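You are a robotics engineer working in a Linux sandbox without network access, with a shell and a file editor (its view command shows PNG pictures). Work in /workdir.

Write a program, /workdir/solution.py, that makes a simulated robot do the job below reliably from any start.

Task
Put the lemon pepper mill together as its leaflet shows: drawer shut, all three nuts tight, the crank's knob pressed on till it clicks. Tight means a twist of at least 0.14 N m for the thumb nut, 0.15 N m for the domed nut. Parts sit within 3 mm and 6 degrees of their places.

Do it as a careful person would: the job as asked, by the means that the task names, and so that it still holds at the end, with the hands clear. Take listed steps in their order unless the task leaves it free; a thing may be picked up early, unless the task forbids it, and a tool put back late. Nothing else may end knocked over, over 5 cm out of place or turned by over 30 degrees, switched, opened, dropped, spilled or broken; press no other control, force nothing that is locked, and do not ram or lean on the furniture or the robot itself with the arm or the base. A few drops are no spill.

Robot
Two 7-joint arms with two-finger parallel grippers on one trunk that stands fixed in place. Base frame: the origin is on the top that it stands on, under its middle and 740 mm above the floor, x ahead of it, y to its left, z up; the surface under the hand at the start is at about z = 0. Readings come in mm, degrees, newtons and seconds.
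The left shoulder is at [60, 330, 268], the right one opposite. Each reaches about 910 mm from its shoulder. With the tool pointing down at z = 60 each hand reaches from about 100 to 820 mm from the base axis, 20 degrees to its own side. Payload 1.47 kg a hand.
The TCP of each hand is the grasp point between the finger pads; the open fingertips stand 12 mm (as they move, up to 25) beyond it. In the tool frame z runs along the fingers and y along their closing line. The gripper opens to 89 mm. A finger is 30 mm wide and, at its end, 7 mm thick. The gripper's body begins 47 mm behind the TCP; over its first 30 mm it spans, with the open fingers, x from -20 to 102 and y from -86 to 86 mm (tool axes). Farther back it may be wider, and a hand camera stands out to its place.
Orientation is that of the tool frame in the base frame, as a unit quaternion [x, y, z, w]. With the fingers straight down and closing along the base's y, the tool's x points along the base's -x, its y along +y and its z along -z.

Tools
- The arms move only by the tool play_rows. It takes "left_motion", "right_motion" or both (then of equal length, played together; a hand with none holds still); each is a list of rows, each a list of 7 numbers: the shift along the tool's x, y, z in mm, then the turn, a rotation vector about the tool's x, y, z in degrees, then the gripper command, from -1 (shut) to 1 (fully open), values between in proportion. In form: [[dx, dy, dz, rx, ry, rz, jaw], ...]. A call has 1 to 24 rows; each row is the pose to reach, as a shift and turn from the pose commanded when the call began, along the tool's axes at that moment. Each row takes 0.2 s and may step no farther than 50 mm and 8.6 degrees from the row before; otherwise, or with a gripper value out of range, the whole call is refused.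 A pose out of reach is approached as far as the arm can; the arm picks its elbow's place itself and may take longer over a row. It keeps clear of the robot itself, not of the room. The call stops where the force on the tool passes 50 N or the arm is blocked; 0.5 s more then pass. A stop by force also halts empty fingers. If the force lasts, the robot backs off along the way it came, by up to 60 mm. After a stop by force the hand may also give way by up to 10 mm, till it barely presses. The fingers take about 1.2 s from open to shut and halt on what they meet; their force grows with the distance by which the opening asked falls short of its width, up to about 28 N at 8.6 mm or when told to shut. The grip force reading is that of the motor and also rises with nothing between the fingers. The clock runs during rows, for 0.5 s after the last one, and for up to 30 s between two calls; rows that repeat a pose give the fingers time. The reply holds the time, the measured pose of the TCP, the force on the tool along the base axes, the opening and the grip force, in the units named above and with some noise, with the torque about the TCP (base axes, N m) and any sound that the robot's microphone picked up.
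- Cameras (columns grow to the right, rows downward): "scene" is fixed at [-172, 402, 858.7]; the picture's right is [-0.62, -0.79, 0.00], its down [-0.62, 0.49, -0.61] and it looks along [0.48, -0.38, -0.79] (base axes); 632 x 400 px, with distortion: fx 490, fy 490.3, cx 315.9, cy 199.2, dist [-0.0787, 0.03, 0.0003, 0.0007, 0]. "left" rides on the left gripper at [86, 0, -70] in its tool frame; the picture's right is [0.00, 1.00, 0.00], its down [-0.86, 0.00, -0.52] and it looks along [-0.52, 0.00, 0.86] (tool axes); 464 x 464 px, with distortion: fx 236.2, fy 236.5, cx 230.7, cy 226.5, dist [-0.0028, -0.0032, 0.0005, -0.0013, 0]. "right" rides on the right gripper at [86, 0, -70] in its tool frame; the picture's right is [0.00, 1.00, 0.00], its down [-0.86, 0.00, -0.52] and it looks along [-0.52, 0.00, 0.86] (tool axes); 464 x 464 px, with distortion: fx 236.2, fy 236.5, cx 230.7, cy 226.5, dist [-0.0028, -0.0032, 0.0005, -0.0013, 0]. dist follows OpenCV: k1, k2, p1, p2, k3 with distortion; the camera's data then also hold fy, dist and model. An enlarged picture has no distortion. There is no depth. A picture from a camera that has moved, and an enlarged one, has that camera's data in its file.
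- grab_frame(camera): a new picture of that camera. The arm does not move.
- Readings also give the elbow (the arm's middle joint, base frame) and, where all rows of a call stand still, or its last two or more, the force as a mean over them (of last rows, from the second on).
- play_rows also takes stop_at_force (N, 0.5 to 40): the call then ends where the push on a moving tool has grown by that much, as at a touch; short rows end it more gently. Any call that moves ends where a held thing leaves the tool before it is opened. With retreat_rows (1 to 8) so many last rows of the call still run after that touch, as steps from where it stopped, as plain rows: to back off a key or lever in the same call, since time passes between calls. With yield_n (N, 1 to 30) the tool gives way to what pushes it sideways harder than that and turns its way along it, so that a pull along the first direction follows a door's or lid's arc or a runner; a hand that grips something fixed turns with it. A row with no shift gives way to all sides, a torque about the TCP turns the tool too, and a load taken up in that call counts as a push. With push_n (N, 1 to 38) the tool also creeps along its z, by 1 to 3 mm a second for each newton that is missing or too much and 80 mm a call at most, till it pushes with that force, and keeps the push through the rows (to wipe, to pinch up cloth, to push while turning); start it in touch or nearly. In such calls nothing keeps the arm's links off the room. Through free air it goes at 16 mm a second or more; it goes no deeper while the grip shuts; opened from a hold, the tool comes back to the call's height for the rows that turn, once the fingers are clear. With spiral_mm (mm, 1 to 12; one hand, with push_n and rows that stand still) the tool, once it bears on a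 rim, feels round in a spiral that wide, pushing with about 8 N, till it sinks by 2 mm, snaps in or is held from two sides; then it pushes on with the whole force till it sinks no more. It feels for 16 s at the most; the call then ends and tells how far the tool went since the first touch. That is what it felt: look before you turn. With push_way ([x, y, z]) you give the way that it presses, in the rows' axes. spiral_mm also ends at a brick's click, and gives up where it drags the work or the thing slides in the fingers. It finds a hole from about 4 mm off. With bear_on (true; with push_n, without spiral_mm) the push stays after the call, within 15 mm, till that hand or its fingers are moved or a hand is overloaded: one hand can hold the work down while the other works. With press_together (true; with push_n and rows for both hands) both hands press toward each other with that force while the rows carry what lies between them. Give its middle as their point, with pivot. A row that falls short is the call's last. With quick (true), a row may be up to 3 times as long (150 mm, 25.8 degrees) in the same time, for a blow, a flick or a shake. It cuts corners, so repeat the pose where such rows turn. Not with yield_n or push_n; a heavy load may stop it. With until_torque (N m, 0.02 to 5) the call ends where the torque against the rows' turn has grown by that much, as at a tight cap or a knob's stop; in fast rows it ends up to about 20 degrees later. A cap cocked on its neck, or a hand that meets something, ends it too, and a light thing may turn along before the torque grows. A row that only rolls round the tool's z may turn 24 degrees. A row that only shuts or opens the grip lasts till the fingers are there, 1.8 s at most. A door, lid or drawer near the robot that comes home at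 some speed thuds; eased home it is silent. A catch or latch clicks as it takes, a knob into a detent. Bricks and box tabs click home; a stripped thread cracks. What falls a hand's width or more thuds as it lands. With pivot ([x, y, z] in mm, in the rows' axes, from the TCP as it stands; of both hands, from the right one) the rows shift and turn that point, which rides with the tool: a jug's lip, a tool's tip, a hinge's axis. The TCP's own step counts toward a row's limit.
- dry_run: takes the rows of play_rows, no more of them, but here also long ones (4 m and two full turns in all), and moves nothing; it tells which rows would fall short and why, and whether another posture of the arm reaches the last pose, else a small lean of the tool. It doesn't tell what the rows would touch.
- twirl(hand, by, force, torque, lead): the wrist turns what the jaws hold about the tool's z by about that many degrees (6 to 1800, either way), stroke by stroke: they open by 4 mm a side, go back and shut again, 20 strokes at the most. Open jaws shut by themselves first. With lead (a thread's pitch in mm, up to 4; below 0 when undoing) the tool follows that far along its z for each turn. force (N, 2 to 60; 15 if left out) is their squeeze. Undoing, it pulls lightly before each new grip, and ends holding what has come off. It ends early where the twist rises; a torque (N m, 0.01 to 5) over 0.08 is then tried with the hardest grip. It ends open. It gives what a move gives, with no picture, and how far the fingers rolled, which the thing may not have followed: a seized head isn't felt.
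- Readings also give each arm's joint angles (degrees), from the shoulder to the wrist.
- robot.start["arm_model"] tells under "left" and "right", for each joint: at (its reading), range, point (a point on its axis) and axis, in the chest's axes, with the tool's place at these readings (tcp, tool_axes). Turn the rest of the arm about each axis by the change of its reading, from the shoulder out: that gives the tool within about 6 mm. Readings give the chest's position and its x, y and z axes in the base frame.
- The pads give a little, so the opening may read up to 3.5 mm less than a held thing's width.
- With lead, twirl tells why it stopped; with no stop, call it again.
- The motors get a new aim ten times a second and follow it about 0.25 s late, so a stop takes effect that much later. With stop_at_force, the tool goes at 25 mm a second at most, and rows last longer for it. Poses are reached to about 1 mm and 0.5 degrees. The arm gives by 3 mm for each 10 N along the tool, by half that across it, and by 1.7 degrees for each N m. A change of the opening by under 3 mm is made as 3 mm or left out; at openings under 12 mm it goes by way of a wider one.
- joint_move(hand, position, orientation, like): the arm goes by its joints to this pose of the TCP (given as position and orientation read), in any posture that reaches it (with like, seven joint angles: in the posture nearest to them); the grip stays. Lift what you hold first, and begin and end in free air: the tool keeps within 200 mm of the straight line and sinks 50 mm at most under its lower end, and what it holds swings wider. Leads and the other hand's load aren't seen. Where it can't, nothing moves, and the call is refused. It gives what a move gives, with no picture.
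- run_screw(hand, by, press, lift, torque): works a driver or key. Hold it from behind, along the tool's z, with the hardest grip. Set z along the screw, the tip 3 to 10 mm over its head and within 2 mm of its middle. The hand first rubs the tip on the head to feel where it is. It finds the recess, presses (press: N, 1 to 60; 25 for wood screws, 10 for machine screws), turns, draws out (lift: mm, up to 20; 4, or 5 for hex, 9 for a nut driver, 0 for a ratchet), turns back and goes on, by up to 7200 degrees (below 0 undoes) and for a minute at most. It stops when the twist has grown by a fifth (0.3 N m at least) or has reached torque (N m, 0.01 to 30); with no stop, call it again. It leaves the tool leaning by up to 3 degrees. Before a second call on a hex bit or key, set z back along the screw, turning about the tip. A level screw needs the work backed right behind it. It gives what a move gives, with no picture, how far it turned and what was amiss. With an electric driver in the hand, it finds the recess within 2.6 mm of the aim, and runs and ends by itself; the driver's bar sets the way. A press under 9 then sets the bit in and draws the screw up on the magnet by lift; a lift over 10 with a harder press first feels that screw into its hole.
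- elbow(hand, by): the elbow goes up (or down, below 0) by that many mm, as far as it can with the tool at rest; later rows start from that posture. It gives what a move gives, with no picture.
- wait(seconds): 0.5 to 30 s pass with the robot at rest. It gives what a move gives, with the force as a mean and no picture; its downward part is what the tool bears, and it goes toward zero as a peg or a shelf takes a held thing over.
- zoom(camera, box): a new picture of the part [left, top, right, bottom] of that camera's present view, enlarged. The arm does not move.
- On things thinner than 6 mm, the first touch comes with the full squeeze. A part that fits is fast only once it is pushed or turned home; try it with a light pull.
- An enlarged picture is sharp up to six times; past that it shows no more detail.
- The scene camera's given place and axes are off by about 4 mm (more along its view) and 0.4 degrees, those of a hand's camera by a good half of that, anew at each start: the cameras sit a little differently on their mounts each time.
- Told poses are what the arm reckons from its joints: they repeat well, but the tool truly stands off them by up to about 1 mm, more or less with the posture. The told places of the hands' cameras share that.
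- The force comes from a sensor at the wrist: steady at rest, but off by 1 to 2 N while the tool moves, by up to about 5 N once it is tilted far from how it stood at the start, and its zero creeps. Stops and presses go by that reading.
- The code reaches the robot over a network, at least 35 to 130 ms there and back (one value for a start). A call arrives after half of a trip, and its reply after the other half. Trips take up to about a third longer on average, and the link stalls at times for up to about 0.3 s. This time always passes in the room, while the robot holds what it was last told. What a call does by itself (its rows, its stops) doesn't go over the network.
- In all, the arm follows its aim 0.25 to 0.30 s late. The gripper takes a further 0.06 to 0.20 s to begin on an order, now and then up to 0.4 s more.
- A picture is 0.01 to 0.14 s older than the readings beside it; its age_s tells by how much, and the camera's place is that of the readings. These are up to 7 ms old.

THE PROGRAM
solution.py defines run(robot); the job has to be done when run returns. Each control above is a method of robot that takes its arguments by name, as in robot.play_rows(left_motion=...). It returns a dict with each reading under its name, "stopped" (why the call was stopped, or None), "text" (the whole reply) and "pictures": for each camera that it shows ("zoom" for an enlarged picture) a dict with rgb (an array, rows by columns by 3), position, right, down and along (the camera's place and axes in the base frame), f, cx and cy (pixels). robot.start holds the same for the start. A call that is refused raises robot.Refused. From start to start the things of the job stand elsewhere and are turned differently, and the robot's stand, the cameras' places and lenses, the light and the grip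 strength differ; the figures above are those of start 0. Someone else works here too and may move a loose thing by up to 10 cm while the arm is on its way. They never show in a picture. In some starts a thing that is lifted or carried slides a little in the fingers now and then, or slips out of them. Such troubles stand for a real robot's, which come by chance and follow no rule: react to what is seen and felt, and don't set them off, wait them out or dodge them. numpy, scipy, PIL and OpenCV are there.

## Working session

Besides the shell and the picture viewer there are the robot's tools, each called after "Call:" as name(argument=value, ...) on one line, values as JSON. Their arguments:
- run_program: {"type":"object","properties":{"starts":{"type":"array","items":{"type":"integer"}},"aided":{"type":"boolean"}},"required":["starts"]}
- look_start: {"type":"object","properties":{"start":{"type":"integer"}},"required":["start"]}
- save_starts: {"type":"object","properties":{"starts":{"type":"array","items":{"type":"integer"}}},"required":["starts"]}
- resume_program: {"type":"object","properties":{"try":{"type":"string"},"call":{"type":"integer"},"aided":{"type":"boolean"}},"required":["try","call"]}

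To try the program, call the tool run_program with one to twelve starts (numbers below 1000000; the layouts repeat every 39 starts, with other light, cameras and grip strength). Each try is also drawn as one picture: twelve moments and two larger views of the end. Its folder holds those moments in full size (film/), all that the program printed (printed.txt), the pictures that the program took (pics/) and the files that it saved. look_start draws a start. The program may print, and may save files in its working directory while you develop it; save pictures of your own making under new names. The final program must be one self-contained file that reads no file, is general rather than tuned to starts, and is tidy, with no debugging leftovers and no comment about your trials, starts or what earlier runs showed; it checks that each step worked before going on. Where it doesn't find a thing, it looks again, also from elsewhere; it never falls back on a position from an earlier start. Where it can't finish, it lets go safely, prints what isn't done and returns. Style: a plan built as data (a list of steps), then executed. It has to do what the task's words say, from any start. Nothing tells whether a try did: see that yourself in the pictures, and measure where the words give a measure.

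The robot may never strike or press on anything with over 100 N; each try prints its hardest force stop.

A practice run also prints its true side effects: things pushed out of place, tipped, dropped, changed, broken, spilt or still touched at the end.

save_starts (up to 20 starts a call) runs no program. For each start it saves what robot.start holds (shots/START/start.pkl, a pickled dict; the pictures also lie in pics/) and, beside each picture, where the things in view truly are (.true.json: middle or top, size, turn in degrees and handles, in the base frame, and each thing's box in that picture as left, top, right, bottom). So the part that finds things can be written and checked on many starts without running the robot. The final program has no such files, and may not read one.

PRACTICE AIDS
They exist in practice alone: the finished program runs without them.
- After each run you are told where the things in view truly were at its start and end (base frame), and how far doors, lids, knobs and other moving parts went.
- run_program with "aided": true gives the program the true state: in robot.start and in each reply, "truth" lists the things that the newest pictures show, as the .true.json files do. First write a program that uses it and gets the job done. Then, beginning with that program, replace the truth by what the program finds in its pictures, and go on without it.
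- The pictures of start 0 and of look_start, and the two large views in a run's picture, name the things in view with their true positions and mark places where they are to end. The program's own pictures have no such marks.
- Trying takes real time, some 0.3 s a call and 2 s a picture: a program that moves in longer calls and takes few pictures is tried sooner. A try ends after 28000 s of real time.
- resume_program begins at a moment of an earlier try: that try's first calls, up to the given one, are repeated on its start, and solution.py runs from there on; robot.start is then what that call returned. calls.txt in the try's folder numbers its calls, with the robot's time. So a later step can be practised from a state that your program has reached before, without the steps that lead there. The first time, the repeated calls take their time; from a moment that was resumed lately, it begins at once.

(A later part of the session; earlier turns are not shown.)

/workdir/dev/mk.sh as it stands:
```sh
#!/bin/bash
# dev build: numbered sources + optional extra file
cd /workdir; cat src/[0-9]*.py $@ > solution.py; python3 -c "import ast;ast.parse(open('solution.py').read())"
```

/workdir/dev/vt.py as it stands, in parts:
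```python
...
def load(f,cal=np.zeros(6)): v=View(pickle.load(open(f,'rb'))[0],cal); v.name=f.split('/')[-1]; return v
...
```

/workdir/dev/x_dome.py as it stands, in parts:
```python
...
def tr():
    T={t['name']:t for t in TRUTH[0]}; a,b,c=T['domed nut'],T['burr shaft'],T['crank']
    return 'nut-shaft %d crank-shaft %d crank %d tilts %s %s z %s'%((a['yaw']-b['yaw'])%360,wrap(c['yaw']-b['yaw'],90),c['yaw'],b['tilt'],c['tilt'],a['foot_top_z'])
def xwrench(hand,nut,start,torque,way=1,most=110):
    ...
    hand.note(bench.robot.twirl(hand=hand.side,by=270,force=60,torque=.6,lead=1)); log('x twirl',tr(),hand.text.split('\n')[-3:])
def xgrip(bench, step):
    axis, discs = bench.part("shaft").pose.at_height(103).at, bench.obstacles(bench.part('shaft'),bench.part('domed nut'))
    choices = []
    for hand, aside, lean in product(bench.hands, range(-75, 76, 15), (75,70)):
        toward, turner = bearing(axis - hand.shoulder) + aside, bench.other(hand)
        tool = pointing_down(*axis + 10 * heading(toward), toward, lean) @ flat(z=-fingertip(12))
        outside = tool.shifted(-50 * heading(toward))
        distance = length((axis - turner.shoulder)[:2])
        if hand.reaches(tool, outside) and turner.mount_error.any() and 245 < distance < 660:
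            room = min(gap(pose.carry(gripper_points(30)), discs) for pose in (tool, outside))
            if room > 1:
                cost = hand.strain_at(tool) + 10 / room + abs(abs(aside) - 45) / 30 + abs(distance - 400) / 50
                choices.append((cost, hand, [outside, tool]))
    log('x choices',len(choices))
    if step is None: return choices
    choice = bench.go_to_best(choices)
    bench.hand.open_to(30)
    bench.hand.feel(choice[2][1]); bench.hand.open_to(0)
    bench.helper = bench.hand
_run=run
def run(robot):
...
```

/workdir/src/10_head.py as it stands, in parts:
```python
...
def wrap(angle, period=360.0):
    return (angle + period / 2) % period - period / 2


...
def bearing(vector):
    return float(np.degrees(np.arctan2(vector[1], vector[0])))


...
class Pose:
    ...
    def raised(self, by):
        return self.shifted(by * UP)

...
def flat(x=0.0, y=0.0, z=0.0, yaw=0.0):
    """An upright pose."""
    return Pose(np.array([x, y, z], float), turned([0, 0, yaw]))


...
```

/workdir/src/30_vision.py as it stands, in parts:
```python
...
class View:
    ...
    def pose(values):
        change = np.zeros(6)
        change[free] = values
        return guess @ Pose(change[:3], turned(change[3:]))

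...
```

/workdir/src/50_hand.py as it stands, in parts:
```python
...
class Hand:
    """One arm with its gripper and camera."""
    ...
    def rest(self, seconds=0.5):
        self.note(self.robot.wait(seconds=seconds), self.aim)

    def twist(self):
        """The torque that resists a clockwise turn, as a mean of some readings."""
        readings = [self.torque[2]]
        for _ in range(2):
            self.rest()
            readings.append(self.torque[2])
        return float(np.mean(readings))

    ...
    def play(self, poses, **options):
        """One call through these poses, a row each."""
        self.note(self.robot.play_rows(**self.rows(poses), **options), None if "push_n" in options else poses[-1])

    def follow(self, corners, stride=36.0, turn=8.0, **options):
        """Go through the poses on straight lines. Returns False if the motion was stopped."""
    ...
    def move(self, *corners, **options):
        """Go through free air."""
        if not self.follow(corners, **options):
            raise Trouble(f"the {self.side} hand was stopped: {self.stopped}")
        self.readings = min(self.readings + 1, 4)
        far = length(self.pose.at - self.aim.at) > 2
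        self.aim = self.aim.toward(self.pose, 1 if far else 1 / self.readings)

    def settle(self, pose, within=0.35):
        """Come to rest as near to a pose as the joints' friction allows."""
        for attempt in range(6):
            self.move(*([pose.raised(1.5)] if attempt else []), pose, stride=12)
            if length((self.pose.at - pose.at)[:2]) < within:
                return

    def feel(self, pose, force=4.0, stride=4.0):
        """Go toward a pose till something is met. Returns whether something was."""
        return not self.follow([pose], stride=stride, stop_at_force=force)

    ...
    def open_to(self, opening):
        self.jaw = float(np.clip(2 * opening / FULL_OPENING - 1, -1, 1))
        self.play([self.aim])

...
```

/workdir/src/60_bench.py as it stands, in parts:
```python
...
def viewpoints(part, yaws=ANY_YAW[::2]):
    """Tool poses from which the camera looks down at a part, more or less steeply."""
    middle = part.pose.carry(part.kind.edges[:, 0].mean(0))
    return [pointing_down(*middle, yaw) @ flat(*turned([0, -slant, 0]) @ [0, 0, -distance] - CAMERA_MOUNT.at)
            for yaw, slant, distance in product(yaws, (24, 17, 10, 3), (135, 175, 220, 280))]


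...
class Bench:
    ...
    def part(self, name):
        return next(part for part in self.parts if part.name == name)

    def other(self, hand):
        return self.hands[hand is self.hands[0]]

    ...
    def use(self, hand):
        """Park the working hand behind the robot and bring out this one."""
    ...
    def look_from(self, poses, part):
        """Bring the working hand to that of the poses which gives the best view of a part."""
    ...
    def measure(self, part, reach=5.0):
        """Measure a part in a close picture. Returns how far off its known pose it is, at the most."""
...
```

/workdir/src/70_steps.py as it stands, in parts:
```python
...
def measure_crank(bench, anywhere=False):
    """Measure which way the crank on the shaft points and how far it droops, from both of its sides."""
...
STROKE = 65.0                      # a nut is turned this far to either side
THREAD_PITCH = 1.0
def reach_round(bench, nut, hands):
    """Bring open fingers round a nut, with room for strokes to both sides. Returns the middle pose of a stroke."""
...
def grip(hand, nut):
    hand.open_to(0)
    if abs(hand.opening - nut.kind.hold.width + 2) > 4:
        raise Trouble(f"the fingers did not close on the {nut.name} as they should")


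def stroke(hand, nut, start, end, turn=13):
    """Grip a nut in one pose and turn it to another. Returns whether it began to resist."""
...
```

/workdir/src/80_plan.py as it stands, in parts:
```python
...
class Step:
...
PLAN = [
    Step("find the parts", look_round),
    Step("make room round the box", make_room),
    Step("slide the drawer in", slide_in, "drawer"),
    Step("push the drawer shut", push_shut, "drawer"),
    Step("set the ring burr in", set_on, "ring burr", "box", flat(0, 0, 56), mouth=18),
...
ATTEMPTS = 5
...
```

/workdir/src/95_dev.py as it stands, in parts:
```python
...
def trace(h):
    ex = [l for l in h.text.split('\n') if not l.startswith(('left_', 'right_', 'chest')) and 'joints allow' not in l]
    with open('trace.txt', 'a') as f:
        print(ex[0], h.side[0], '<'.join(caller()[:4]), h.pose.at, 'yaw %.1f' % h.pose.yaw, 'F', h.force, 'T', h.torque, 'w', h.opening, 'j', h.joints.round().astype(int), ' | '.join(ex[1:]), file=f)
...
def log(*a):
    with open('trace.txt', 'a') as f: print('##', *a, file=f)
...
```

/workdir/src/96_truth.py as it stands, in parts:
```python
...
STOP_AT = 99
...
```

```bash
cd /workdir; for r in 036; do echo == $r; grep '^## x\|TROUB' runs/$r*/trace.txt | sed -E 's/  +/ /g; s/## x //; s/nut-shaft/n/; s/crank-shaft/cs/; s/\.0([],])/\1/g; s/crank/c/; s/tilts/t/' ; done; grep -i "crack\|sound\|heard" runs/036*/trace.txt | cut -c1-60,200-500 | head
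```

```text
== 036
stroke n 13 cs 0 c -178 t 0 6 z [143, 163]
stroke n 346 cs 0 c 75 t 0 6 z [143, 163]
stroke n 214 cs 0 c 72 t 0 6 z [143, 163]
stroke n 85 cs 0 c 72 t 0 6 z [143, 162]
stroke n 315 cs 0 c 72 t 0 6 z [142, 162]
stroke n 185 cs 0 c 72 t 0 6 z [142, 161]
stroke n 56 cs 0 c 72 t 0 6 z [141, 161]
stroke n 286 cs 0 c 72 t 0 6 z [141, 161]
stroke n 158 cs 0 c 72 t 0 6 z [141, 160]
stroke n 31 cs 0 c 72 t 0 6 z [140, 160]
stroke n 258 cs 0 c 72 t 0 6 z [140, 160]
stroke n 124 cs 0 c 72 t 0 6 z [140, 159]
stroke n 353 cs 0 c 72 t 0 5 z [139, 159]
stroke n 224 cs 1 c 72 t 0 4 z [139, 159]
stroke n 96 cs 4 c 73 t 0 3 z [139, 158]
stroke n 326 cs 4 c 73 t 0 2 z [138, 158]
stroke n 198 cs 6 c 73 t 0 1 z [138, 158]
stroke n 70 cs 6 c 74 t 0 0 z [138, 157]
stroke n 30 cs 6 c 76 t 0 0 z [137, 157]
force 8 [0.24 0.09] n 270 cs 11 c 73 t 0 0 z [137, 157]
force 8 [0.01 0.35] n 235 cs 10 c 73 t 0 0 z [137, 157]
force 8 [0. 0.35] n 237 cs 12 c 72 t 0 0 z [137, 157]
force 13 [0.01 0.35] n 237 cs 12 c 72 t 0 0 z [137, 157]
force 13 [0.02 0.35] n 236 cs 11 c 72 t 0 0 z [137, 157]
force 13 [0.02 0.34] n 236 cs 11 c 73 t 0 0 z [137, 157]
force 23 [0.03 0.34] n 238 cs 13 c 72 t 0 0 z [137, 157]
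force 23 [0.02 0.35] n 238 cs 12 c 73 t 1 1 z [137, 157]
force 23 [0.03 0.15] n 209 cs 12 c 75 t 0 0 z [137, 157]
force 23 [0.37 0.19] n 208 cs 13 c 71 t 0 0 z [137, 157]
grip n 208 cs 13 c 72 t 1 1 z [137, 157]
4 -0.00 -0.00 23.2 [-1.4 2.4 0.5] n 209 cs 13 c 72 t 1 1 z [137, 157]
8 -0.00 0.01 22.3 [-2.5 1.3 0.4] n 210 cs 13 c 74 t 1 1 z [137, 157]
12 0.16 0.17 22.3 [-3.1 1.5 0.3] n 205 cs 9 c 71 t 1 1 z [137, 157]
16 0.33 0.29 22.3 [-3.6 2. 0.5] n 205 cs 10 c 70 t 1 1 z [137, 157]
20 0.43 0.38 22.3 [-4. 2.6 0.4] n 205 cs 11 c 69 t 0 0 z [137, 157]
24 0.36 0.36 22.8 [-2.1 3.2 0.5] n 205 cs 11 c 69 t 0 0 z [137, 157]
28 0.33 0.33 23.7 [-1.7 3.3 0.5] n 205 cs 11 c 69 t 0 0 z [137, 157]
32 0.28 0.28 23.7 [-1.6 3.5 0.3] n 205 cs 10 c 69 t 0 0 z [137, 157]
36 0.22 0.22 23.9 [-1.1 2.4 0.4] n 205 cs 10 c 70 t 0 0 z [137, 157]
40 0.15 0.15 23.9 [-0.2 2.9 0.4] n 205 cs 9 c 70 t 0 0 z [137, 157]
44 0.10 0.09 23.7 [-0.5 2.5 0.4] n 205 cs 8 c 70 t 0 0 z [137, 157]
48 0.02 0.01 22.1 [1.6 1.7 0.5] n 210 cs 12 c 79 t 0 0 z [137, 157]
52 0.01 0.01 22.1 [2.2 2.1 0.5] n 211 cs 13 c 75 t 0 0 z [137, 157]
56 0.01 0.01 22.1 [ 0.5 -0.3 0.8] n 211 cs 14 c 72 t 0 0 z [137, 157]
60 0.18 0.19 22.1 [-0.9 2.2 0.4] n 205 cs 9 c 69 t 0 0 z [137, 157]
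64 0.39 0.34 22.3 [-1.1 2.7 0.4] n 205 cs 10 c 68 t 1 1 z [137, 157]
68 0.37 0.35 22.8 [-0.7 0.7 0.7] n 205 cs 11 c 68 t 1 1 z [137, 157]
twirl n 207 cs 14 c 71 t 0 0 z [137, 157] ['chest axes: [[1, 0, 0], [0, 1, 0], [0, 0, 1]]', 'fingers rolled: 270.0', 'strokes: 3']
```

```bash
cd /workdir && cat > dev/t20.py <<'E'
import pickle,glob,sys
for r in sys.argv[1:]:
    last=None
    for f in sorted(glob.glob('runs/%s*/v*.pkl'%r)):
        T=pickle.load(open(f,'rb'))['truth'] or []
        s=' | '.join('%s %s m%d t%s'%(t['name'].split()[-1],[int(z) for z in t['foot_top_z']],t['centre'][2],t['tilt']) for t in T if t['name'] in('burr shaft','ring burr','copper hopper','setting collar','crank','domed nut') and t['foot_top_z'][0]>40)
        if s!=last: print(f.split('/')[-1][:18],s)
        last=s
print(T[3])
E
python3 dev/t20.py 035 032_start37
```

```text
v001_overview.pkl 
v025_measure.pkl burr [178, 206] m192 t0
v026_measure_load. burr [119, 147] m133 t0
v027_measure.pkl burr [56, 84] m70 t0
v031_measure.pkl burr [56, 84] m70 t0 | shaft [118, 210] m164 t0
v032_measure_load. burr [56, 84] m70 t0 | shaft [129, 222] m175 t0
v033_measure.pkl burr [56, 84] m70 t0 | shaft [56, 149] m102 t0
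v036_measure.pkl burr [56, 84] m70 t0 | shaft [56, 149] m102 t0 | nut [164, 183] m173 t1
v037_measure_load. burr [56, 84] m70 t0 | shaft [56, 149] m102 t0 | nut [193, 213] m203 t0
v038_measure.pkl burr [56, 84] m70 t0 | shaft [56, 149] m102 t0 | nut [143, 163] m153 t0
v001_overview.pkl 
v037_sight.pkl burr [178, 206] m192 t0
v038_sight.pkl burr [118, 147] m132 t0
v039_sight.pkl burr [56, 84] m70 t0
v043_sight.pkl burr [56, 84] m70 t0 | shaft [117, 210] m164 t0
v044_sight.pkl burr [56, 84] m70 t0 | shaft [129, 221] m175 t0
v045_sight.pkl burr [56, 84] m70 t0 | shaft [56, 149] m102 t0
v048_sight.pkl burr [56, 84] m70 t0 | shaft [56, 149] m102 t0 | hopper [237, 274] m255 t0
v049_sight.pkl burr [56, 84] m70 t0 | shaft [56, 149] m102 t0 | hopper [194, 230] m212 t0
v050_sight.pkl burr [56, 84] m70 t0 | shaft [56, 149] m102 t0 | hopper [74, 110] m92 t0
v067_sight.pkl burr [56, 84] m70 t0 | shaft [56, 149] m102 t0 | hopper [74, 110] m92 t0 | collar [163, 178] m171 t0
v068_sight.pkl burr [56, 84] m70 t0 | shaft [56, 149] m102 t0 | hopper [74, 110] m92 t0 | collar [194, 208] m201 t0
v069_sight.pkl burr [56, 84] m70 t0 | shaft [56, 149] m102 t0 | hopper [74, 110] m92 t0 | collar [110, 124] m117 t0
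v072_sight.pkl burr [56, 84] m70 t0 | shaft [56, 149] m102 t0 | hopper [74, 110] m92 t0 | collar [110, 124] m117 t0 | crank [174, 197] m185 t0
v073_sight.pkl burr [56, 84] m70 t0 | shaft [56, 149] m102 t0 | hopper [74, 110] m92 t0 | collar [110, 124] m117 t0 | crank [194, 217] m206 t0
v074_measure_crank burr [56, 84] m70 t0 | shaft [56, 149] m102 t0 | hopper [74, 110] m92 t0 | collar [110, 124] m117 t0 | crank [121, 150] m136 t3
v078_sight.pkl burr [56, 84] m70 t0 | shaft [56, 149] m102 t0 | hopper [74, 110] m92 t0 | collar [110, 124] m117 t0 | crank [121, 150] m136 t3 | nut [164, 183] m173 t0
v079_sight.pkl burr [56, 84] m70 t0 | shaft [56, 149] m102 t0 | hopper [74, 110] m92 t0 | collar [110, 124] m117 t0 | crank [121, 150] m136 t3 | nut [193, 213] m203 t0
v080_sight.pkl burr [56, 84] m70 t0 | shaft [56, 149] m102 t0 | hopper [74, 110] m92 t0 | collar [110, 124] m117 t0 | crank [120, 150] m135 t4 | nut [143, 163] m153 t0
v082_sight.pkl burr [56, 84] m70 t0 | shaft [56, 150] m103 t2 | hopper [74, 110] m92 t0 | collar [110, 124] m117 t0 | crank [122, 149] m136 t3 | nut [137, 158] m148 t2
v083_sight.pkl burr [56, 84] m70 t0 | shaft [56, 150] m103 t2 | hopper [74, 110] m92 t0 | collar [110, 124] m117 t0 | crank [122, 150] m136 t3 | nut [137, 158] m148 t2
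v084_sight.pkl burr [56, 84] m70 t0 | shaft [56, 149] m102 t0 | hopper [74, 110] m92 t0 | collar [110, 124] m117 t0 | crank [125, 148] m137 t0 | nut [137, 157] m147 t0
v134_sight.pkl burr [56, 84] m70 t0 | shaft [56, 149] m103 t2 | hopper [74, 110] m92 t0 | collar [110, 124] m117 t0 | crank [123, 149] m136 t2 | nut [137, 158] m147 t2
v135_measure_crank burr [56, 85] m70 t1 | shaft [56, 150] m103 t3 | hopper [74, 110] m92 t0 | collar [110, 124] m117 t0 | crank [122, 149] m136 t3 | nut [137, 158] m148 t3
v137_measure_crank burr [56, 84] m70 t0 | shaft [56, 149] m103 t1 | hopper [74, 110] m92 t0 | collar [110, 124] m117 t0 | crank [124, 149] m136 t1 | nut [137, 157] m147 t1
{'name': 'burr shaft', 'centre': [288.0, 42.0, 103.0], 'size': [30.0, 30.0, 93.0], 'yaw': -14.0, 'tilt': 1, 'foot_top_z': [56.0, 149.0]}
```

```bash
cd /workdir && cat > dev/x_dome5.py <<'E'

TRUTH=[None]
_note=Hand.note
def note(self,reply,aim=None):
    TRUTH[0]=reply.get('truth') or TRUTH[0]; _note(self,reply,aim)
Hand.note=note
def TT():
    T={t['name']:t for t in TRUTH[0]}; return T['domed nut'],T['burr shaft'],T['crank']
def zz(a): return '%d/%d/%d'%(a['foot_top_z'][0],a['centre'][2],a['foot_top_z'][1])
def nn():
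    a,b,c=TT(); return (a['yaw']-b['yaw'])%360
def tr():
    a,b,c=TT()
    return 'n %d cs %d c %d t %s %s %s z %s sh %s cr %s'%(nn(),wrap(c['yaw']-b['yaw'],90),c['yaw'],a['tilt'],b['tilt'],c['tilt'],zz(a),zz(b),zz(c))
def xwrench(hand,nut,start,torque,way=1,most=110,push=None,stepd=4):
    hand.move(start,turn=23); idle=hand.twist(); grip(hand,nut); log('x grip',tr()); hit=False
    if push: hand.play([hand.aim]*12,push_n=push); log('x pushed',hand.force,hand.pose.at[2],tr())
    for turn in np.arange(stepd,most,stepd):
        if push: hand.play([hand.aim@flat(yaw=way*stepd/2),hand.aim@flat(yaw=way*stepd)])
        else: hand.follow([start@flat(yaw=way*turn)],turn=stepd/2+.1)
        a=hand.torque[2]-idle; hand.rest(); b=hand.torque[2]-idle
        log('x',turn,'%.2f %.2f'%(a,b),hand.opening,hand.force,tr())
        if way*b>torque: hit=True; break
    if push: hand.play([hand.aim@flat(z=-push*.3)]*2)
    hand.open_to(nut.kind.hold.width+8); hand.rest(); hand.aim=hand.pose
    log('x open',tr())
    return hit
def xtighten(bench,step):
    nut, seat = bench.part(step.part), bench.part(step.base).pose @ step.seat
    middle = reach_round(bench, nut, [hand for hand in bench.hands if hand is not bench.helper])
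    hand = bench.hand
    S=dict(total=0,last=nn())
    def total():
        S['total']+=wrap(S['last']-nn()); S['last']=nn(); return S['total']
    def mid(): return middle.raised(-min(5.8,total()/360))
    def go(to):
        while total()<to-8:
            by=min(130,to-total()); m=mid()
            stroke(hand,nut,m@flat(yaw=-65),m@flat(0,0,by/360,by-65)); log('x stroke',total(),tr())
    go(720-60)
    # axial stiffness, with shut fingers on the top
    m=mid(); hand.move(m.raised(30),turn=23); hand.open_to(0); hand.feel(m,3,1); log('x touch',hand.pose.at[2],hand.force,tr())
    for f in (3,6,10,15,20,28,35):
        hand.play([hand.aim]*8,push_n=f); log('x push',f,hand.pose.at[2],hand.force,tr())
    hand.move(m.raised(40)); hand.rest(); hand.aim=hand.pose; log('x off',tr()); hand.open_to(32); hand.move(m.raised(20)); hand.settle(m)
    xwrench(hand,nut,mid()@flat(yaw=-65),1,1,50,None,8)
    xwrench(hand,nut,mid()@flat(yaw=-65),1,1,50,15,8)
    go(2160-130)
    xwrench(hand,nut,mid()@flat(yaw=-65),.3,1,125,None,6)
    xwrench(hand,nut,mid()@flat(yaw=-65),.3,1,60,None,6)
    xwrench(hand,nut,mid()@flat(yaw=-65),.35,1,60,18,6)
    xwrench(hand,nut,mid()@flat(yaw=-65),.3,1,40,None,6)
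    xwrench(hand,nut,mid()@flat(yaw=65),1,-1,125,None,6)
_run=run
def run(robot):
    global STOP_AT,ATTEMPTS
    PLAN[15]=replace(PLAN[15],action=xtighten); STOP_AT=16; ATTEMPTS=1
    _run(robot)
E
dev/mk.sh dev/x_dome5.py
```

```text
(no output)
```

Call:
resume_program(try="032_start37", call=717, aided=true)

```text
start 37: the program ran to its end; ended at 1092 s after 55 calls; force stops 0; side effects: none; picture: runs/037_start37/film.png
truly, at the start (base frame, mm): mill box middle [289.0, 43.0, 44.0], turned -92.0 degrees; mill drawer middle [85.0, 182.0, 20.0], turned 53.0 degrees; ring burr middle [371.0, 348.0, 14.0], turned -160.0 degrees; burr shaft middle [289.0, 277.0, 46.0], turned 37.0 degrees; copper hopper middle [378.0, 224.0, 18.0], turned 83.0 degrees; setting collar middle [151.0, -14.0, 7.0], turned 61.0 degrees; crank middle [145.0, -102.0, 12.0], turned -15.0 degrees; thumb nut middle [253.0, -143.0, 8.0], turned 49.0 degrees; thumb nut middle [245.0, -75.0, 8.0], turned 145.0 degrees; domed nut middle [375.0, -27.0, 10.0], turned 98.0 degrees; crank knob middle [421.0, -78.0, 17.0], turned -57.0 degrees; leaflet middle [565.0, 43.0, 133.0], turned -90.0 degrees; juice glass middle [300.0, -360.0, 31.0], turned -90.0 degrees
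truly, at the end (base frame, mm): mill box middle [289.0, 43.0, 44.0], turned -92.0 degrees; mill drawer middle [271.0, 44.0, 28.0], turned -92.0 degrees; ring burr middle [289.0, 42.0, 70.0], turned -132.0 degrees; burr shaft middle [289.0, 42.0, 102.0], turned 162.0 degrees; copper hopper middle [289.0, 42.0, 92.0], turned 87.0 degrees; setting collar middle [289.0, 42.0, 117.0], turned 58.0 degrees; crank middle [299.0, 76.0, 134.0], turned 72.0 degrees; thumb nut middle [286.0, -19.0, 86.0], turned 3.0 degrees; thumb nut middle [291.0, 105.0, 86.0], turned 131.0 degrees; domed nut middle [289.0, 42.0, 151.0], turned -74.0 degrees; crank knob middle [421.0, -78.0, 17.0], turned -57.0 degrees
Trying to tighten the domed nut: row 1 steps farther than a row can; nothing moved.
Not done: tighten the domed nut; free the crank; turn the crank along the box; set the knob on; press the knob on; level the crank.
```

```bash
cd /workdir; cat > dev/x.sh <<'E'
grep '^## x\|TROUB' /workdir/runs/$1*/trace.txt -h | sed -E 's/  +/ /g; s/## x //; s/\[ /[/'
E
chmod +x dev/x.sh; dev/x.sh 037; cat runs/037*/printed.txt
```

```text
stroke 63.0 n 0 cs 0 c -165 t 0 0 6 z 143/153/163 sh 56/102/149 cr 118/134/151
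stroke 171.0 n 252 cs -1 c 168 t 0 0 6 z 143/153/163 sh 56/102/149 cr 118/134/151
stroke 214.0 n 209 cs -1 c 76 t 0 0 6 z 143/153/163 sh 56/102/149 cr 118/134/151
stroke 344.0 n 79 cs 0 c 72 t 0 0 6 z 143/152/162 sh 56/102/149 cr 118/134/151
stroke 479.0 n 304 cs 0 c 72 t 0 0 6 z 142/152/162 sh 56/102/149 cr 118/134/151
stroke 608.0 n 175 cs 0 c 72 t 0 0 6 z 142/152/161 sh 56/102/149 cr 118/134/151
stroke 660.0 n 123 cs 0 c 72 t 0 0 6 z 142/151/161 sh 56/102/149 cr 118/134/151
## TROUBLE tighten the domed nut row 1 steps farther than a row can; nothing moved
Trying to tighten the domed nut: row 1 steps farther than a row can; nothing moved.
Not done: tighten the domed nut; free the crank; turn the crank along the box; set the knob on; press the knob on; level the crank.
```

```bash
cd /workdir && sed -i 's/hand.move(m.raised(30),turn=23)/hand.move(m,turn=23); hand.move(m.raised(30),stride=10)/; s/    hand.move(start,turn=23); idle/    hand.move(start); idle/' dev/x_dome5.py && dev/mk.sh dev/x_dome5.py
```

```text
(no output)
```

Call:
resume_program(try="032_start37", call=717, aided=true)

```text
start 37: the program ran to its end; ended at 1114 s after 64 calls; force stops 0; side effects: none; picture: runs/038_start37/film.png
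truly, at the start (base frame, mm): mill box middle [289.0, 43.0, 44.0], turned -92.0 degrees; mill drawer middle [85.0, 182.0, 20.0], turned 53.0 degrees; ring burr middle [371.0, 348.0, 14.0], turned -160.0 degrees; burr shaft middle [289.0, 277.0, 46.0], turned 37.0 degrees; copper hopper middle [378.0, 224.0, 18.0], turned 83.0 degrees; setting collar middle [151.0, -14.0, 7.0], turned 61.0 degrees; crank middle [145.0, -102.0, 12.0], turned -15.0 degrees; thumb nut middle [253.0, -143.0, 8.0], turned 49.0 degrees; thumb nut middle [245.0, -75.0, 8.0], turned 145.0 degrees; domed nut middle [375.0, -27.0, 10.0], turned 98.0 degrees; crank knob middle [421.0, -78.0, 17.0], turned -57.0 degrees; leaflet middle [565.0, 43.0, 133.0], turned -90.0 degrees; juice glass middle [300.0, -360.0, 31.0], turned -90.0 degrees
truly, at the end (base frame, mm): mill box middle [289.0, 43.0, 44.0], turned -92.0 degrees; mill drawer middle [271.0, 45.0, 28.0], turned -92.0 degrees; ring burr middle [289.0, 42.0, 70.0], turned -132.0 degrees; burr shaft middle [289.0, 42.0, 102.0], turned 162.0 degrees; copper hopper middle [289.0, 43.0, 92.0], turned 87.0 degrees; setting collar middle [289.0, 43.0, 117.0], turned 59.0 degrees; crank middle [300.0, 76.0, 134.0], turned 72.0 degrees; thumb nut middle [286.0, -19.0, 86.0], turned 3.0 degrees; thumb nut middle [291.0, 105.0, 86.0], turned 131.0 degrees; domed nut middle [289.0, 43.0, 151.0], turned -74.0 degrees; crank knob middle [421.0, -78.0, 17.0], turned -57.0 degrees
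Trying to tighten the domed nut: the right arm fell short of its pose.
Not done: tighten the domed nut; free the crank; turn the crank along the box; set the knob on; press the knob on; level the crank.
```

```bash
cd /workdir; dev/x.sh 038; cat runs/038*/printed.txt
```

```text
stroke 51.0 n 12 cs 0 c -177 t 0 0 6 z 143/153/163 sh 56/102/149 cr 118/134/151
stroke 107.0 n 316 cs 0 c 104 t 0 0 6 z 143/153/163 sh 56/102/149 cr 118/134/151
stroke 208.0 n 215 cs 0 c 71 t 0 0 6 z 143/153/163 sh 56/102/149 cr 118/134/151
stroke 338.0 n 85 cs 0 c 71 t 0 0 6 z 143/152/162 sh 56/102/149 cr 118/134/151
stroke 468.0 n 315 cs -1 c 71 t 0 0 6 z 142/152/162 sh 56/102/149 cr 118/134/151
stroke 598.0 n 185 cs 0 c 72 t 0 0 6 z 142/152/161 sh 56/102/149 cr 118/134/151
stroke 660.0 n 123 cs 0 c 72 t 0 0 6 z 142/151/161 sh 56/102/149 cr 118/134/151
touch 185.8 [-0.1 -0.1 1. ] n 124 cs 0 c 72 t 0 0 7 z 142/151/161 sh 56/102/149 cr 117/134/151
push 3 185.8 [-0.2 -0.3 3.2] n 124 cs 0 c 72 t 0 0 7 z 142/151/161 sh 56/102/149 cr 117/134/151
push 6 185.8 [-0.1 -1.1 6.4] n 124 cs 0 c 72 t 0 0 7 z 142/151/161 sh 56/102/149 cr 117/134/151
push 10 185.8 [-1.3 -1.1 9.8] n 124 cs 0 c 72 t 1 1 7 z 142/152/162 sh 56/102/149 cr 117/134/151
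push 15 185.8 [-1.3 -2. 14.8] n 124 cs 0 c 72 t 1 1 7 z 141/152/162 sh 56/102/149 cr 116/134/151
push 20 185.7 [-2.8 -4.7 20.7] n 124 cs 0 c 72 t 1 1 7 z 141/152/162 sh 56/102/149 cr 116/134/151
push 28 185.6 [-5. -8.5 28.8] n 124 cs 0 c 72 t 1 1 7 z 141/151/162 sh 56/102/149 cr 116/134/151
push 35 185.6 [-7.9 -10.1 36.3] n 124 cs 0 c 72 t 1 1 7 z 141/151/162 sh 56/102/149 cr 116/134/151
## TROUBLE tighten the domed nut the right arm fell short of its pose
Trying to tighten the domed nut: the right arm fell short of its pose.
Not done: tighten the domed nut; free the crank; turn the crank along the box; set the knob on; press the knob on; level the crank.
```

```bash
cd /workdir && rm -rf dev/claim; mkdir dev/claim; python3 - <<'E'
s=open('dev/x_dome5.py').read()
head=s[:s.index('def xtighten')]
old=open('dev/x_dome.py').read()
xg=old[old.index('def xgrip'):old.index('_run=run')]
xg=xg.replace("bench.part('domed nut'))","bench.part('domed nut'),*[p for p in [bench.part('crank')] if p.fitted])").replace("            if room > 1:","            if room > 1 and not (bench.part('crank').fitted and abs(wrap(bench.part('crank').pose.yaw-toward))>95):")
body='''
def xtighten(bench,step):
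    nut, seat = bench.part(step.part), bench.part(step.base).pose @ step.seat
    middle = reach_round(bench, nut, [hand for hand in bench.hands if hand is not bench.helper])
    hand = bench.hand
    for _ in range(2 if step.what=='pre' else 32):
        sink = 2 * STROKE / 360 * THREAD_PITCH*(step.what!='pre')
        start, end = middle @ flat(yaw=-STROKE), middle @ flat(0, 0, sink, STROKE)
        s=stroke(hand, nut, start, end); log('x stroke',tr())
        if s: break
        middle, nut.pose = middle.raised(-sink), nut.pose.raised(-sink)
    if step.what=='pre':
        hand.move(hand.aim.raised(32), stride=10); return
    for t in (.3,.3): xwrench(hand,nut,start,t,1,90,None,6)
    xwrench(hand,nut,end,1,-1,100,None,6)
def tr_thumb():
    return ' '.join('yaw %d z %s t %s'%(t['yaw'],zz(t),t['tilt']) for t in TRUTH[0] if t['name']=='thumb nut' and t['centre'][2]>40)
_run=run
def run(robot):
    global STOP_AT,ATTEMPTS,tr
    import os
    for v in range(1,9):
        try: os.mkdir('/workdir/dev/claim/%d'%v); break
        except FileExistsError: pass
    log('x variant',v)
    ATTEMPTS=2; T=replace(PLAN[15],action=xtighten)
    if v==1: PLAN[:]=[PLAN[0],PLAN[7],replace(PLAN[8],action=xtighten),PLAN[16]]; tr=tr_thumb
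    if v==2: PLAN[:]=[PLAN[i] for i in (0,4,5,13)]+[replace(T,what='pre'),Step('grip',xgrip),T,PLAN[16]]
    if v==3: PLAN[:]=[PLAN[i] for i in (0,4,5,12,13)]+[Step('grip',xgrip),T,PLAN[16]]
    STOP_AT=len(PLAN)-1
    _run(robot)
'''
open('dev/x_dome6.py','w').write(head+xg+body)
E
dev/mk.sh dev/x_dome6.py
```

```text
(no output)
```

Call:
run_program(starts=[37,76,115], aided=true)

```text
start 37: the program ran to its end; ended at 568 s after 407 calls; force stops 0; side effects: none; picture: runs/039_start37/film.png
truly, at the start (base frame, mm): mill box middle [289.0, 43.0, 44.0], turned -92.0 degrees; mill drawer middle [85.0, 182.0, 20.0], turned 53.0 degrees; ring burr middle [371.0, 348.0, 14.0], turned -160.0 degrees; burr shaft middle [289.0, 277.0, 46.0], turned 37.0 degrees; copper hopper middle [378.0, 224.0, 18.0], turned 83.0 degrees; setting collar middle [151.0, -14.0, 7.0], turned 61.0 degrees; crank middle [145.0, -102.0, 12.0], turned -15.0 degrees; thumb nut middle [253.0, -143.0, 8.0], turned 49.0 degrees; thumb nut middle [245.0, -75.0, 8.0], turned 145.0 degrees; domed nut middle [375.0, -27.0, 10.0], turned 98.0 degrees; crank knob middle [421.0, -78.0, 17.0], turned -57.0 degrees; leaflet middle [565.0, 43.0, 133.0], turned -90.0 degrees; juice glass middle [300.0, -360.0, 31.0], turned -90.0 degrees
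truly, at the end (base frame, mm): mill box middle [318.0, 34.0, 44.0], turned -125.0 degrees; mill drawer middle [85.0, 182.0, 20.0], turned 53.0 degrees; ring burr middle [371.0, 348.0, 14.0], turned -160.0 degrees; burr shaft middle [289.0, 277.0, 46.0], turned 37.0 degrees; copper hopper middle [378.0, 224.0, 18.0], turned 83.0 degrees; setting collar middle [151.0, -14.0, 7.0], turned 61.0 degrees; crank middle [145.0, -102.0, 12.0], turned -15.0 degrees; thumb nut middle [253.0, -143.0, 8.0], turned 49.0 degrees; thumb nut middle [282.0, -17.0, 86.0], turned -144.0 degrees; domed nut middle [375.0, -27.0, 10.0], turned 98.0 degrees; crank knob middle [421.0, -78.0, 17.0], turned -57.0 degrees; leaflet middle [565.0, 43.0, 133.0], turned -90.0 degrees; juice glass middle [300.0, -360.0, 31.0], turned -90.0 degrees; large cone middle [210.0, -410.0, 28.0], turned -90.0 degrees
Trying to set the first thumb nut on: the first thumb nut is not where it was.

start 76: the program ran to its end; ended at 428 s after 307 calls; force stops 0; side effects: none; picture: runs/039_start76/film.png
truly, at the start (base frame, mm): mill box middle [289.0, 43.0, 44.0], turned -92.0 degrees; mill drawer middle [85.0, 182.0, 20.0], turned 53.0 degrees; ring burr middle [371.0, 348.0, 14.0], turned -160.0 degrees; burr shaft middle [289.0, 277.0, 46.0], turned 37.0 degrees; copper hopper middle [378.0, 224.0, 18.0], turned 83.0 degrees; setting collar middle [151.0, -14.0, 7.0], turned 61.0 degrees; crank middle [145.0, -102.0, 12.0], turned -15.0 degrees; thumb nut middle [253.0, -143.0, 8.0], turned 49.0 degrees; thumb nut middle [245.0, -75.0, 8.0], turned 145.0 degrees; domed nut middle [375.0, -27.0, 10.0], turned 98.0 degrees; crank knob middle [421.0, -78.0, 17.0],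 turned -57.0 degrees; leaflet middle [565.0, 43.0, 133.0], turned -90.0 degrees
truly, at the end (base frame, mm): mill box middle [286.0, 48.0, 44.0], turned -93.0 degrees; mill drawer middle [85.0, 182.0, 20.0], turned 53.0 degrees; ring burr middle [286.0, 48.0, 72.0], turned -117.0 degrees; burr shaft middle [313.0, 44.0, 101.0], turned -6.0 degrees; copper hopper middle [378.0, 224.0, 18.0], turned 83.0 degrees; setting collar middle [151.0, -14.0, 7.0], turned 61.0 degrees; crank middle [362.0, 37.0, 101.0], turned -6.0 degrees; thumb nut middle [253.0, -143.0, 8.0], turned 49.0 degrees; thumb nut middle [245.0, -75.0, 8.0], turned 145.0 degrees; domed nut middle [375.0, -27.0, 10.0], turned 98.0 degrees; crank knob middle [421.0, -78.0, 17.0], turned -57.0 degrees
Trying to set the crank on: the crank is not seen on the shaft.
Trying to set the crank on: the crank is not where it was.
Not done: set the crank on; set the domed nut on; grip; tighten the domed nut; free the crank.

start 115: the program ran to its end; ended at 580 s after 426 calls; force stops 0; side effects: pm shaft is still touched; picture: runs/039_start115/film.png
truly, at the start (base frame, mm): mill box middle [289.0, 43.0, 44.0], turned -92.0 degrees; mill drawer middle [85.0, 182.0, 20.0], turned 53.0 degrees; ring burr middle [371.0, 349.0, 14.0], turned -160.0 degrees; burr shaft middle [289.0, 277.0, 46.0], turned 37.0 degrees; copper hopper middle [378.0, 224.0, 18.0], turned 83.0 degrees; setting collar middle [151.0, -14.0, 7.0], turned 61.0 degrees; crank middle [145.0, -102.0, 12.0], turned -15.0 degrees; thumb nut middle [253.0, -143.0, 8.0], turned 49.0 degrees; thumb nut middle [245.0, -75.0, 8.0], turned 145.0 degrees; domed nut middle [375.0, -27.0, 10.0], turned 98.0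 degrees; crank knob middle [421.0, -78.0, 17.0], turned -57.0 degrees; leaflet middle [565.0, 43.0, 133.0], turned -90.0 degrees; juice glass middle [300.0, -360.0, 31.0], turned -90.0 degrees
truly, at the end (base frame, mm): mill box middle [289.0, 43.0, 44.0], turned -92.0 degrees; mill drawer middle [85.0, 182.0, 20.0], turned 53.0 degrees; ring burr middle [290.0, 44.0, 70.0], turned -132.0 degrees; burr shaft middle [290.0, 44.0, 102.0], turned 85.0 degrees; copper hopper middle [378.0, 224.0, 18.0], turned 83.0 degrees; setting collar middle [151.0, -14.0, 7.0], turned 61.0 degrees; crank middle [145.0, -102.0, 12.0], turned -15.0 degrees; thumb nut middle [253.0, -143.0, 8.0], turned 49.0 degrees; thumb nut middle [245.0, -75.0, 8.0], turned 145.0 degrees; domed nut middle [290.0, 44.0, 147.0], turned 156.0 degrees; crank knob middle [421.0, -78.0, 17.0], turned -57.0 degrees; leaflet middle [565.0, 43.0, 133.0], turned -90.0 degrees; juice glass middle [300.0, -360.0, 31.0], turned -90.0 degrees
```

```bash
cd /workdir; for s in 37 76 115; do dev/x.sh 039_start$s | sed -E 's/ \[[^]]*\]//'; cat runs/039_start$s/printed.txt; done
```

```text
variant 1
## TROUBLE set the first thumb nut on the first thumb nut is not where it was
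stroke yaw 43 z 84/92/100 t 0
stroke yaw -87 z 83/91/99 t 0
stroke yaw 143 z 83/91/99 t 0
stroke yaw 13 z 83/91/99 t 0
stroke yaw -117 z 82/90/98 t 0
stroke yaw 119 z 82/90/98 t 0
stroke yaw -15 z 81/89/97 t 0
stroke yaw -151 z 81/89/97 t 0
stroke yaw 75 z 81/89/97 t 0
stroke yaw -60 z 80/88/96 t 0
stroke yaw 165 z 80/88/96 t 0
stroke yaw 30 z 80/88/96 t 0
stroke yaw -103 z 79/87/95 t 0
stroke yaw 126 z 79/87/95 t 0
stroke yaw -4 z 79/87/95 t 0
stroke yaw -134 z 78/86/94 t 0
stroke yaw 179 z 78/86/94 t 0
grip yaw 179 z 78/86/94 t 0
6 0.20 0.12 22.1 yaw 173 z 78/86/94 t 0
12 0.13 0.11 22.1 yaw 172 z 78/86/94 t 0
18 0.07 0.04 21.6 yaw 172 z 78/86/94 t 0
24 0.01 -0.01 21.2 yaw 172 z 78/86/94 t 0
30 -0.03 -0.05 20.7 yaw 172 z 78/86/94 t 0
36 0.31 0.20 20.5 yaw 172 z 78/86/94 t 0
42 0.29 0.24 20.7 yaw 167 z 78/86/94 t 0
48 0.25 0.22 21.2 yaw 163 z 78/86/94 t 0
54 0.27 0.23 21.2 yaw 160 z 78/86/94 t 0
60 0.21 0.16 21.6 yaw 160 z 78/86/94 t 0
66 0.18 0.14 22.1 yaw 160 z 78/86/94 t 0
72 0.11 0.09 22.1 yaw 160 z 78/86/94 t 0
78 0.06 0.05 21.6 yaw 160 z 78/86/94 t 0
84 0.00 -0.04 20.7 yaw 160 z 78/86/94 t 0
open yaw 160 z 78/86/94 t 0
grip yaw 161 z 78/86/94 t 0
6 0.28 0.24 20.7 yaw 158 z 78/86/94 t 0
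12 0.28 0.25 21.2 yaw 155 z 78/86/94 t 0
18 0.29 0.23 21.6 yaw 154 z 78/86/94 t 0
24 0.10 0.14 22.1 yaw 154 z 78/86/94 t 0
30 0.15 0.13 22.1 yaw 153 z 78/86/94 t 0
36 0.10 0.07 21.6 yaw 153 z 78/86/94 t 0
42 0.03 0.02 21.6 yaw 153 z 78/86/94 t 0
48 -0.05 -0.05 20.7 yaw 153 z 78/86/94 t 0
54 0.23 0.19 20.5 yaw 152 z 78/86/94 t 0
60 0.19 0.17 20.7 yaw 149 z 78/86/94 t 0
66 0.30 0.24 20.7 yaw 144 z 78/86/94 t 0
72 0.29 0.28 21.2 yaw 141 z 78/86/94 t 0
78 0.24 0.20 21.6 yaw 140 z 78/86/94 t 0
84 0.25 0.23 22.1 yaw 139 z 78/86/94 t 0
open yaw 139 z 78/86/94 t 0
grip yaw 141 z 78/86/94 t 0
6 -0.08 -0.08 21.6 yaw 141 z 78/86/94 t 0
12 -0.05 -0.04 21.2 yaw 141 z 78/86/94 t 0
18 0.05 0.01 20.7 yaw 141 z 78/86/94 t 0
24 -0.23 -0.15 20.5 yaw 144 z 78/86/94 t 0
30 -0.22 -0.20 20.5 yaw 149 z 78/86/94 t 0
36 -0.17 -0.16 20.5 yaw 155 z 78/86/94 t 0
42 -0.10 -0.12 20.5 yaw 161 z 78/86/94 t 0
48 -0.07 -0.02 20.5 yaw 168 z 78/86/94 t 0
54 -0.04 -0.01 20.5 yaw 174 z 78/86/94 t 0
60 -0.03 -0.02 20.5 yaw 179 z 78/86/94 t 0
66 -0.04 -0.04 20.5 yaw -175 z 78/86/94 t 0
72 -0.03 -0.04 20.5 yaw -168 z 78/86/94 t 0
78 -0.05 -0.05 20.5 yaw -162 z 78/86/94 t 0
84 -0.02 -0.04 20.5 yaw -157 z 78/86/94 t 0
90 -0.04 -0.03 20.5 yaw -151 z 78/86/94 t 0
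96 -0.04 -0.04 20.5 yaw -144 z 78/86/94 t 0
open yaw -144 z 78/86/94 t 0
Trying to set the first thumb nut on: the first thumb nut is not where it was.
variant 3
## TROUBLE set the crank on the crank is not seen on the shaft
## TROUBLE set the crank on the crank is not where it was
Trying to set the crank on: the crank is not seen on the shaft.
Trying to set the crank on: the crank is not where it was.
Not done: set the crank on; set the domed nut on; grip; tighten the domed nut; free the crank.
variant 2
stroke n 61 cs 19 c -15 t 0 0 0 z 143/153/163 sh 56/102/149 cr 0/12/23
stroke n 49 cs -43 c -15 t 0 0 0 z 143/153/163 sh 56/102/149 cr 0/12/23
choices 14
stroke n 279 cs -43 c -15 t 0 0 0 z 143/153/163 sh 56/102/149 cr 0/12/23
stroke n 148 cs -44 c -15 t 0 0 0 z 143/153/162 sh 56/102/149 cr 0/12/23
stroke n 18 cs -44 c -15 t 0 0 0 z 142/152/162 sh 56/102/149 cr 0/12/23
stroke n 257 cs -44 c -15 t 0 0 0 z 142/152/162 sh 56/102/149 cr 0/12/23
stroke n 120 cs -44 c -15 t 0 0 0 z 142/151/161 sh 56/102/149 cr 0/12/23
stroke n 345 cs -44 c -15 t 0 0 0 z 141/151/161 sh 56/102/149 cr 0/12/23
stroke n 211 cs -44 c -15 t 0 0 0 z 141/151/161 sh 56/102/149 cr 0/12/23
stroke n 75 cs -44 c -15 t 0 0 0 z 141/150/160 sh 56/102/149 cr 0/12/23
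stroke n 301 cs -44 c -15 t 0 0 0 z 140/150/160 sh 56/102/149 cr 0/12/23
stroke n 166 cs -44 c -15 t 0 0 0 z 140/150/159 sh 56/102/149 cr 0/12/23
stroke n 31 cs -44 c -15 t 0 0 0 z 139/149/159 sh 56/102/149 cr 0/12/23
stroke n 255 cs -44 c -15 t 0 0 0 z 139/149/159 sh 56/102/149 cr 0/12/23
stroke n 121 cs -44 c -15 t 0 0 0 z 139/148/158 sh 56/102/149 cr 0/12/23
stroke n 345 cs -44 c -15 t 0 0 0 z 138/148/158 sh 56/102/149 cr 0/12/23
stroke n 211 cs -44 c -15 t 0 0 0 z 138/148/158 sh 56/102/149 cr 0/12/23
stroke n 78 cs 40 c -15 t 0 0 0 z 138/147/157 sh 56/102/149 cr 0/12/23
grip n 78 cs 40 c -15 t 0 0 0 z 138/147/157 sh 56/102/149 cr 0/12/23
6 0.18 0.19 23.7 n 75 cs 43 c -15 t 0 0 0 z 138/147/157 sh 56/102/149 cr 0/12/23
12 0.17 0.16 23.7 n 74 cs -42 c -15 t 0 0 0 z 138/147/157 sh 56/102/149 cr 0/12/23
18 0.13 0.10 23.7 n 74 cs -36 c -15 t 0 0 0 z 138/147/157 sh 56/102/149 cr 0/12/23
24 0.07 0.05 23.7 n 74 cs -30 c -15 t 0 0 0 z 138/147/157 sh 56/102/149 cr 0/12/23
30 0.12 0.09 23.7 n 74 cs -24 c -15 t 0 0 0 z 138/147/157 sh 56/102/149 cr 0/12/23
36 0.17 0.13 23.7 n 74 cs -18 c -15 t 0 0 0 z 138/147/157 sh 56/102/149 cr 0/12/23
42 0.14 0.10 23.7 n 74 cs -12 c -15 t 0 0 0 z 138/147/157 sh 56/102/149 cr 0/12/23
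48 0.12 0.09 23.7 n 74 cs -6 c -15 t 0 0 0 z 138/147/157 sh 56/102/149 cr 0/12/23
54 0.09 0.07 23.7 n 74 cs 0 c -15 t 0 0 0 z 138/147/157 sh 56/102/149 cr 0/12/23
60 0.11 0.12 23.7 n 74 cs 6 c -15 t 0 0 0 z 138/147/157 sh 56/102/149 cr 0/12/23
66 0.16 0.17 23.7 n 74 cs 12 c -15 t 0 0 0 z 138/147/157 sh 56/102/149 cr 0/12/23
72 0.17 0.12 23.7 n 74 cs 18 c -15 t 0 0 0 z 138/147/157 sh 56/102/149 cr 0/12/23
78 0.12 0.06 23.7 n 74 cs 24 c -15 t 0 0 0 z 138/147/157 sh 56/102/149 cr 0/12/23
84 0.07 0.06 23.7 n 74 cs 30 c -15 t 0 0 0 z 138/147/157 sh 56/102/149 cr 0/12/23
open n 74 cs 30 c -15 t 0 0 0 z 138/147/157 sh 56/102/149 cr 0/12/23
grip n 74 cs 30 c -15 t 0 0 0 z 138/147/157 sh 56/102/149 cr 0/12/23
6 0.11 0.10 24.0 n 73 cs 35 c -15 t 0 0 0 z 137/147/157 sh 56/102/149 cr 0/12/23
12 0.19 0.16 24.0 n 73 cs 41 c -15 t 0 0 0 z 137/147/157 sh 56/102/149 cr 0/12/23
18 0.16 0.15 24.0 n 71 cs 41 c -15 t 0 0 0 z 137/147/157 sh 56/102/149 cr 0/12/23
24 0.08 0.07 23.7 n 72 cs 41 c -15 t 0 0 0 z 137/147/157 sh 56/102/149 cr 0/12/23
30 0.01 0.01 23.0 n 72 cs 41 c -15 t 0 0 0 z 138/147/157 sh 56/102/149 cr 0/12/23
36 -0.10 -0.09 22.4 n 71 cs 40 c -15 t 0 0 0 z 138/147/157 sh 56/102/149 cr 0/12/23
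42 0.18 0.14 22.1 n 71 cs 43 c -15 t 0 0 0 z 137/147/157 sh 56/102/149 cr 0/12/23
48 0.15 0.11 22.1 n 71 cs -41 c -15 t 0 0 0 z 138/147/157 sh 56/102/149 cr 0/12/23
54 0.10 0.12 22.1 n 71 cs -35 c -15 t 0 0 0 z 138/147/157 sh 56/102/149 cr 0/12/23
60 0.06 0.04 22.1 n 71 cs -29 c -15 t 0 0 0 z 137/147/157 sh 56/102/149 cr 0/12/23
66 0.12 0.14 22.1 n 71 cs -23 c -15 t 0 0 0 z 138/147/157 sh 56/102/149 cr 0/12/23
72 0.18 0.19 22.1 n 71 cs -17 c -15 t 0 0 0 z 137/147/157 sh 56/102/149 cr 0/12/23
78 0.15 0.13 22.1 n 71 cs -11 c -15 t 0 0 0 z 138/147/157 sh 56/102/149 cr 0/12/23
84 0.12 0.09 22.1 n 71 cs -5 c -15 t 0 0 0 z 138/147/157 sh 56/102/149 cr 0/12/23
open n 71 cs -5 c -15 t 0 0 0 z 138/147/157 sh 56/102/149 cr 0/12/23
grip n 71 cs -5 c -15 t 0 0 0 z 138/147/157 sh 56/102/149 cr 0/12/23
6 -0.13 -0.10 22.4 n 71 cs -11 c -15 t 0 0 0 z 138/147/157 sh 56/102/149 cr 0/12/23
12 -0.07 -0.06 22.4 n 72 cs -16 c -15 t 0 0 0 z 138/147/157 sh 56/102/149 cr 0/12/23
18 -0.12 -0.11 22.4 n 72 cs -22 c -15 t 0 0 0 z 137/147/157 sh 56/102/149 cr 0/12/23
24 -0.19 -0.15 22.1 n 71 cs -28 c -15 t 0 0 0 z 138/147/157 sh 56/102/149 cr 0/12/23
30 -0.15 -0.13 22.1 n 71 cs -34 c -15 t 0 0 0 z 138/147/157 sh 56/102/149 cr 0/12/23
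36 -0.12 -0.10 22.1 n 71 cs -40 c -15 t 0 0 0 z 137/147/157 sh 56/102/149 cr 0/12/23
42 -0.06 -0.06 22.1 n 71 cs 44 c -15 t 0 0 0 z 137/147/157 sh 56/102/149 cr 0/12/23
48 -0.12 -0.10 22.1 n 71 cs 38 c -15 t 0 0 0 z 137/147/157 sh 56/102/149 cr 0/12/23
54 -0.17 -0.14 22.1 n 71 cs 32 c -15 t 0 0 0 z 137/147/157 sh 56/102/149 cr 0/12/23
60 -0.16 -0.09 22.1 n 71 cs 26 c -15 t 0 0 0 z 137/147/157 sh 56/102/149 cr 0/12/23
66 -0.13 -0.08 22.1 n 71 cs 20 c -15 t 0 0 0 z 137/147/157 sh 56/102/149 cr 0/12/23
72 -0.08 -0.09 22.1 n 71 cs 14 c -15 t 0 0 0 z 137/147/157 sh 56/102/149 cr 0/12/23
78 -0.10 -0.07 22.1 n 71 cs 8 c -15 t 0 0 0 z 137/147/157 sh 56/102/149 cr 0/12/23
84 -0.16 -0.16 22.1 n 71 cs 2 c -15 t 0 0 0 z 137/147/157 sh 56/102/149 cr 0/12/23
90 -0.17 -0.10 22.1 n 71 cs -4 c -15 t 0 0 0 z 137/147/157 sh 56/102/149 cr 0/12/23
96 -0.12 -0.06 22.1 n 71 cs -10 c -15 t 0 0 0 z 137/147/157 sh 56/102/149 cr 0/12/23
open n 71 cs -10 c -15 t 0 0 0 z 138/147/157 sh 56/102/149 cr 0/12/23
```

```bash
cd /workdir && rm -rf dev/claim; mkdir dev/claim; python3 - <<'E'
s=open('dev/x_dome6.py').read()
s=s.replace("""    bench.helper = bench.hand
""","""    bench.helper = bench.hand; bench.hand.mount_error=np.zeros(6)
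    sh=bench.part('shaft'); toward=bearing(choice[2][1].at-choice[2][0].at)
    bench.use(bench.other(bench.hand)); bench.look_from(viewpoints(sh),sh); bench.measure(sh)
    sh.pose=min([sh.pose@flat(yaw=k) for k in (0,90,180,270)],key=lambda p:abs(wrap(p.yaw-toward)))
""")
s=s.replace("        if s: break\n","        if s or (SLOW[0] and TT()[0]['foot_top_z'][0]<138.5 and nn()<260): break\n")
s=s.replace("for t in (.3,.3): xwrench(hand,nut,start,t,1,90,None,6)","for t in (.3,.3,.3): xwrench(hand,nut,start,t,1,110,None,6)")
a=s.index("    if v==1:"); b=s.index("    STOP_AT=len")
s=s[:a]+"    SLOW[0]=v==2\n    PLAN[:]=[PLAN[i] for i in (0,4,5)]+[Step('grip',xgrip),PLAN[12],PLAN[13],T,PLAN[16]]\n"+s[b:]+"SLOW=[0]\ndef measure_crank(*a,**k): pass\n"
open('dev/x_dome7.py','w').write(s)
E
dev/mk.sh dev/x_dome7.py
```

```text
(no output)
```

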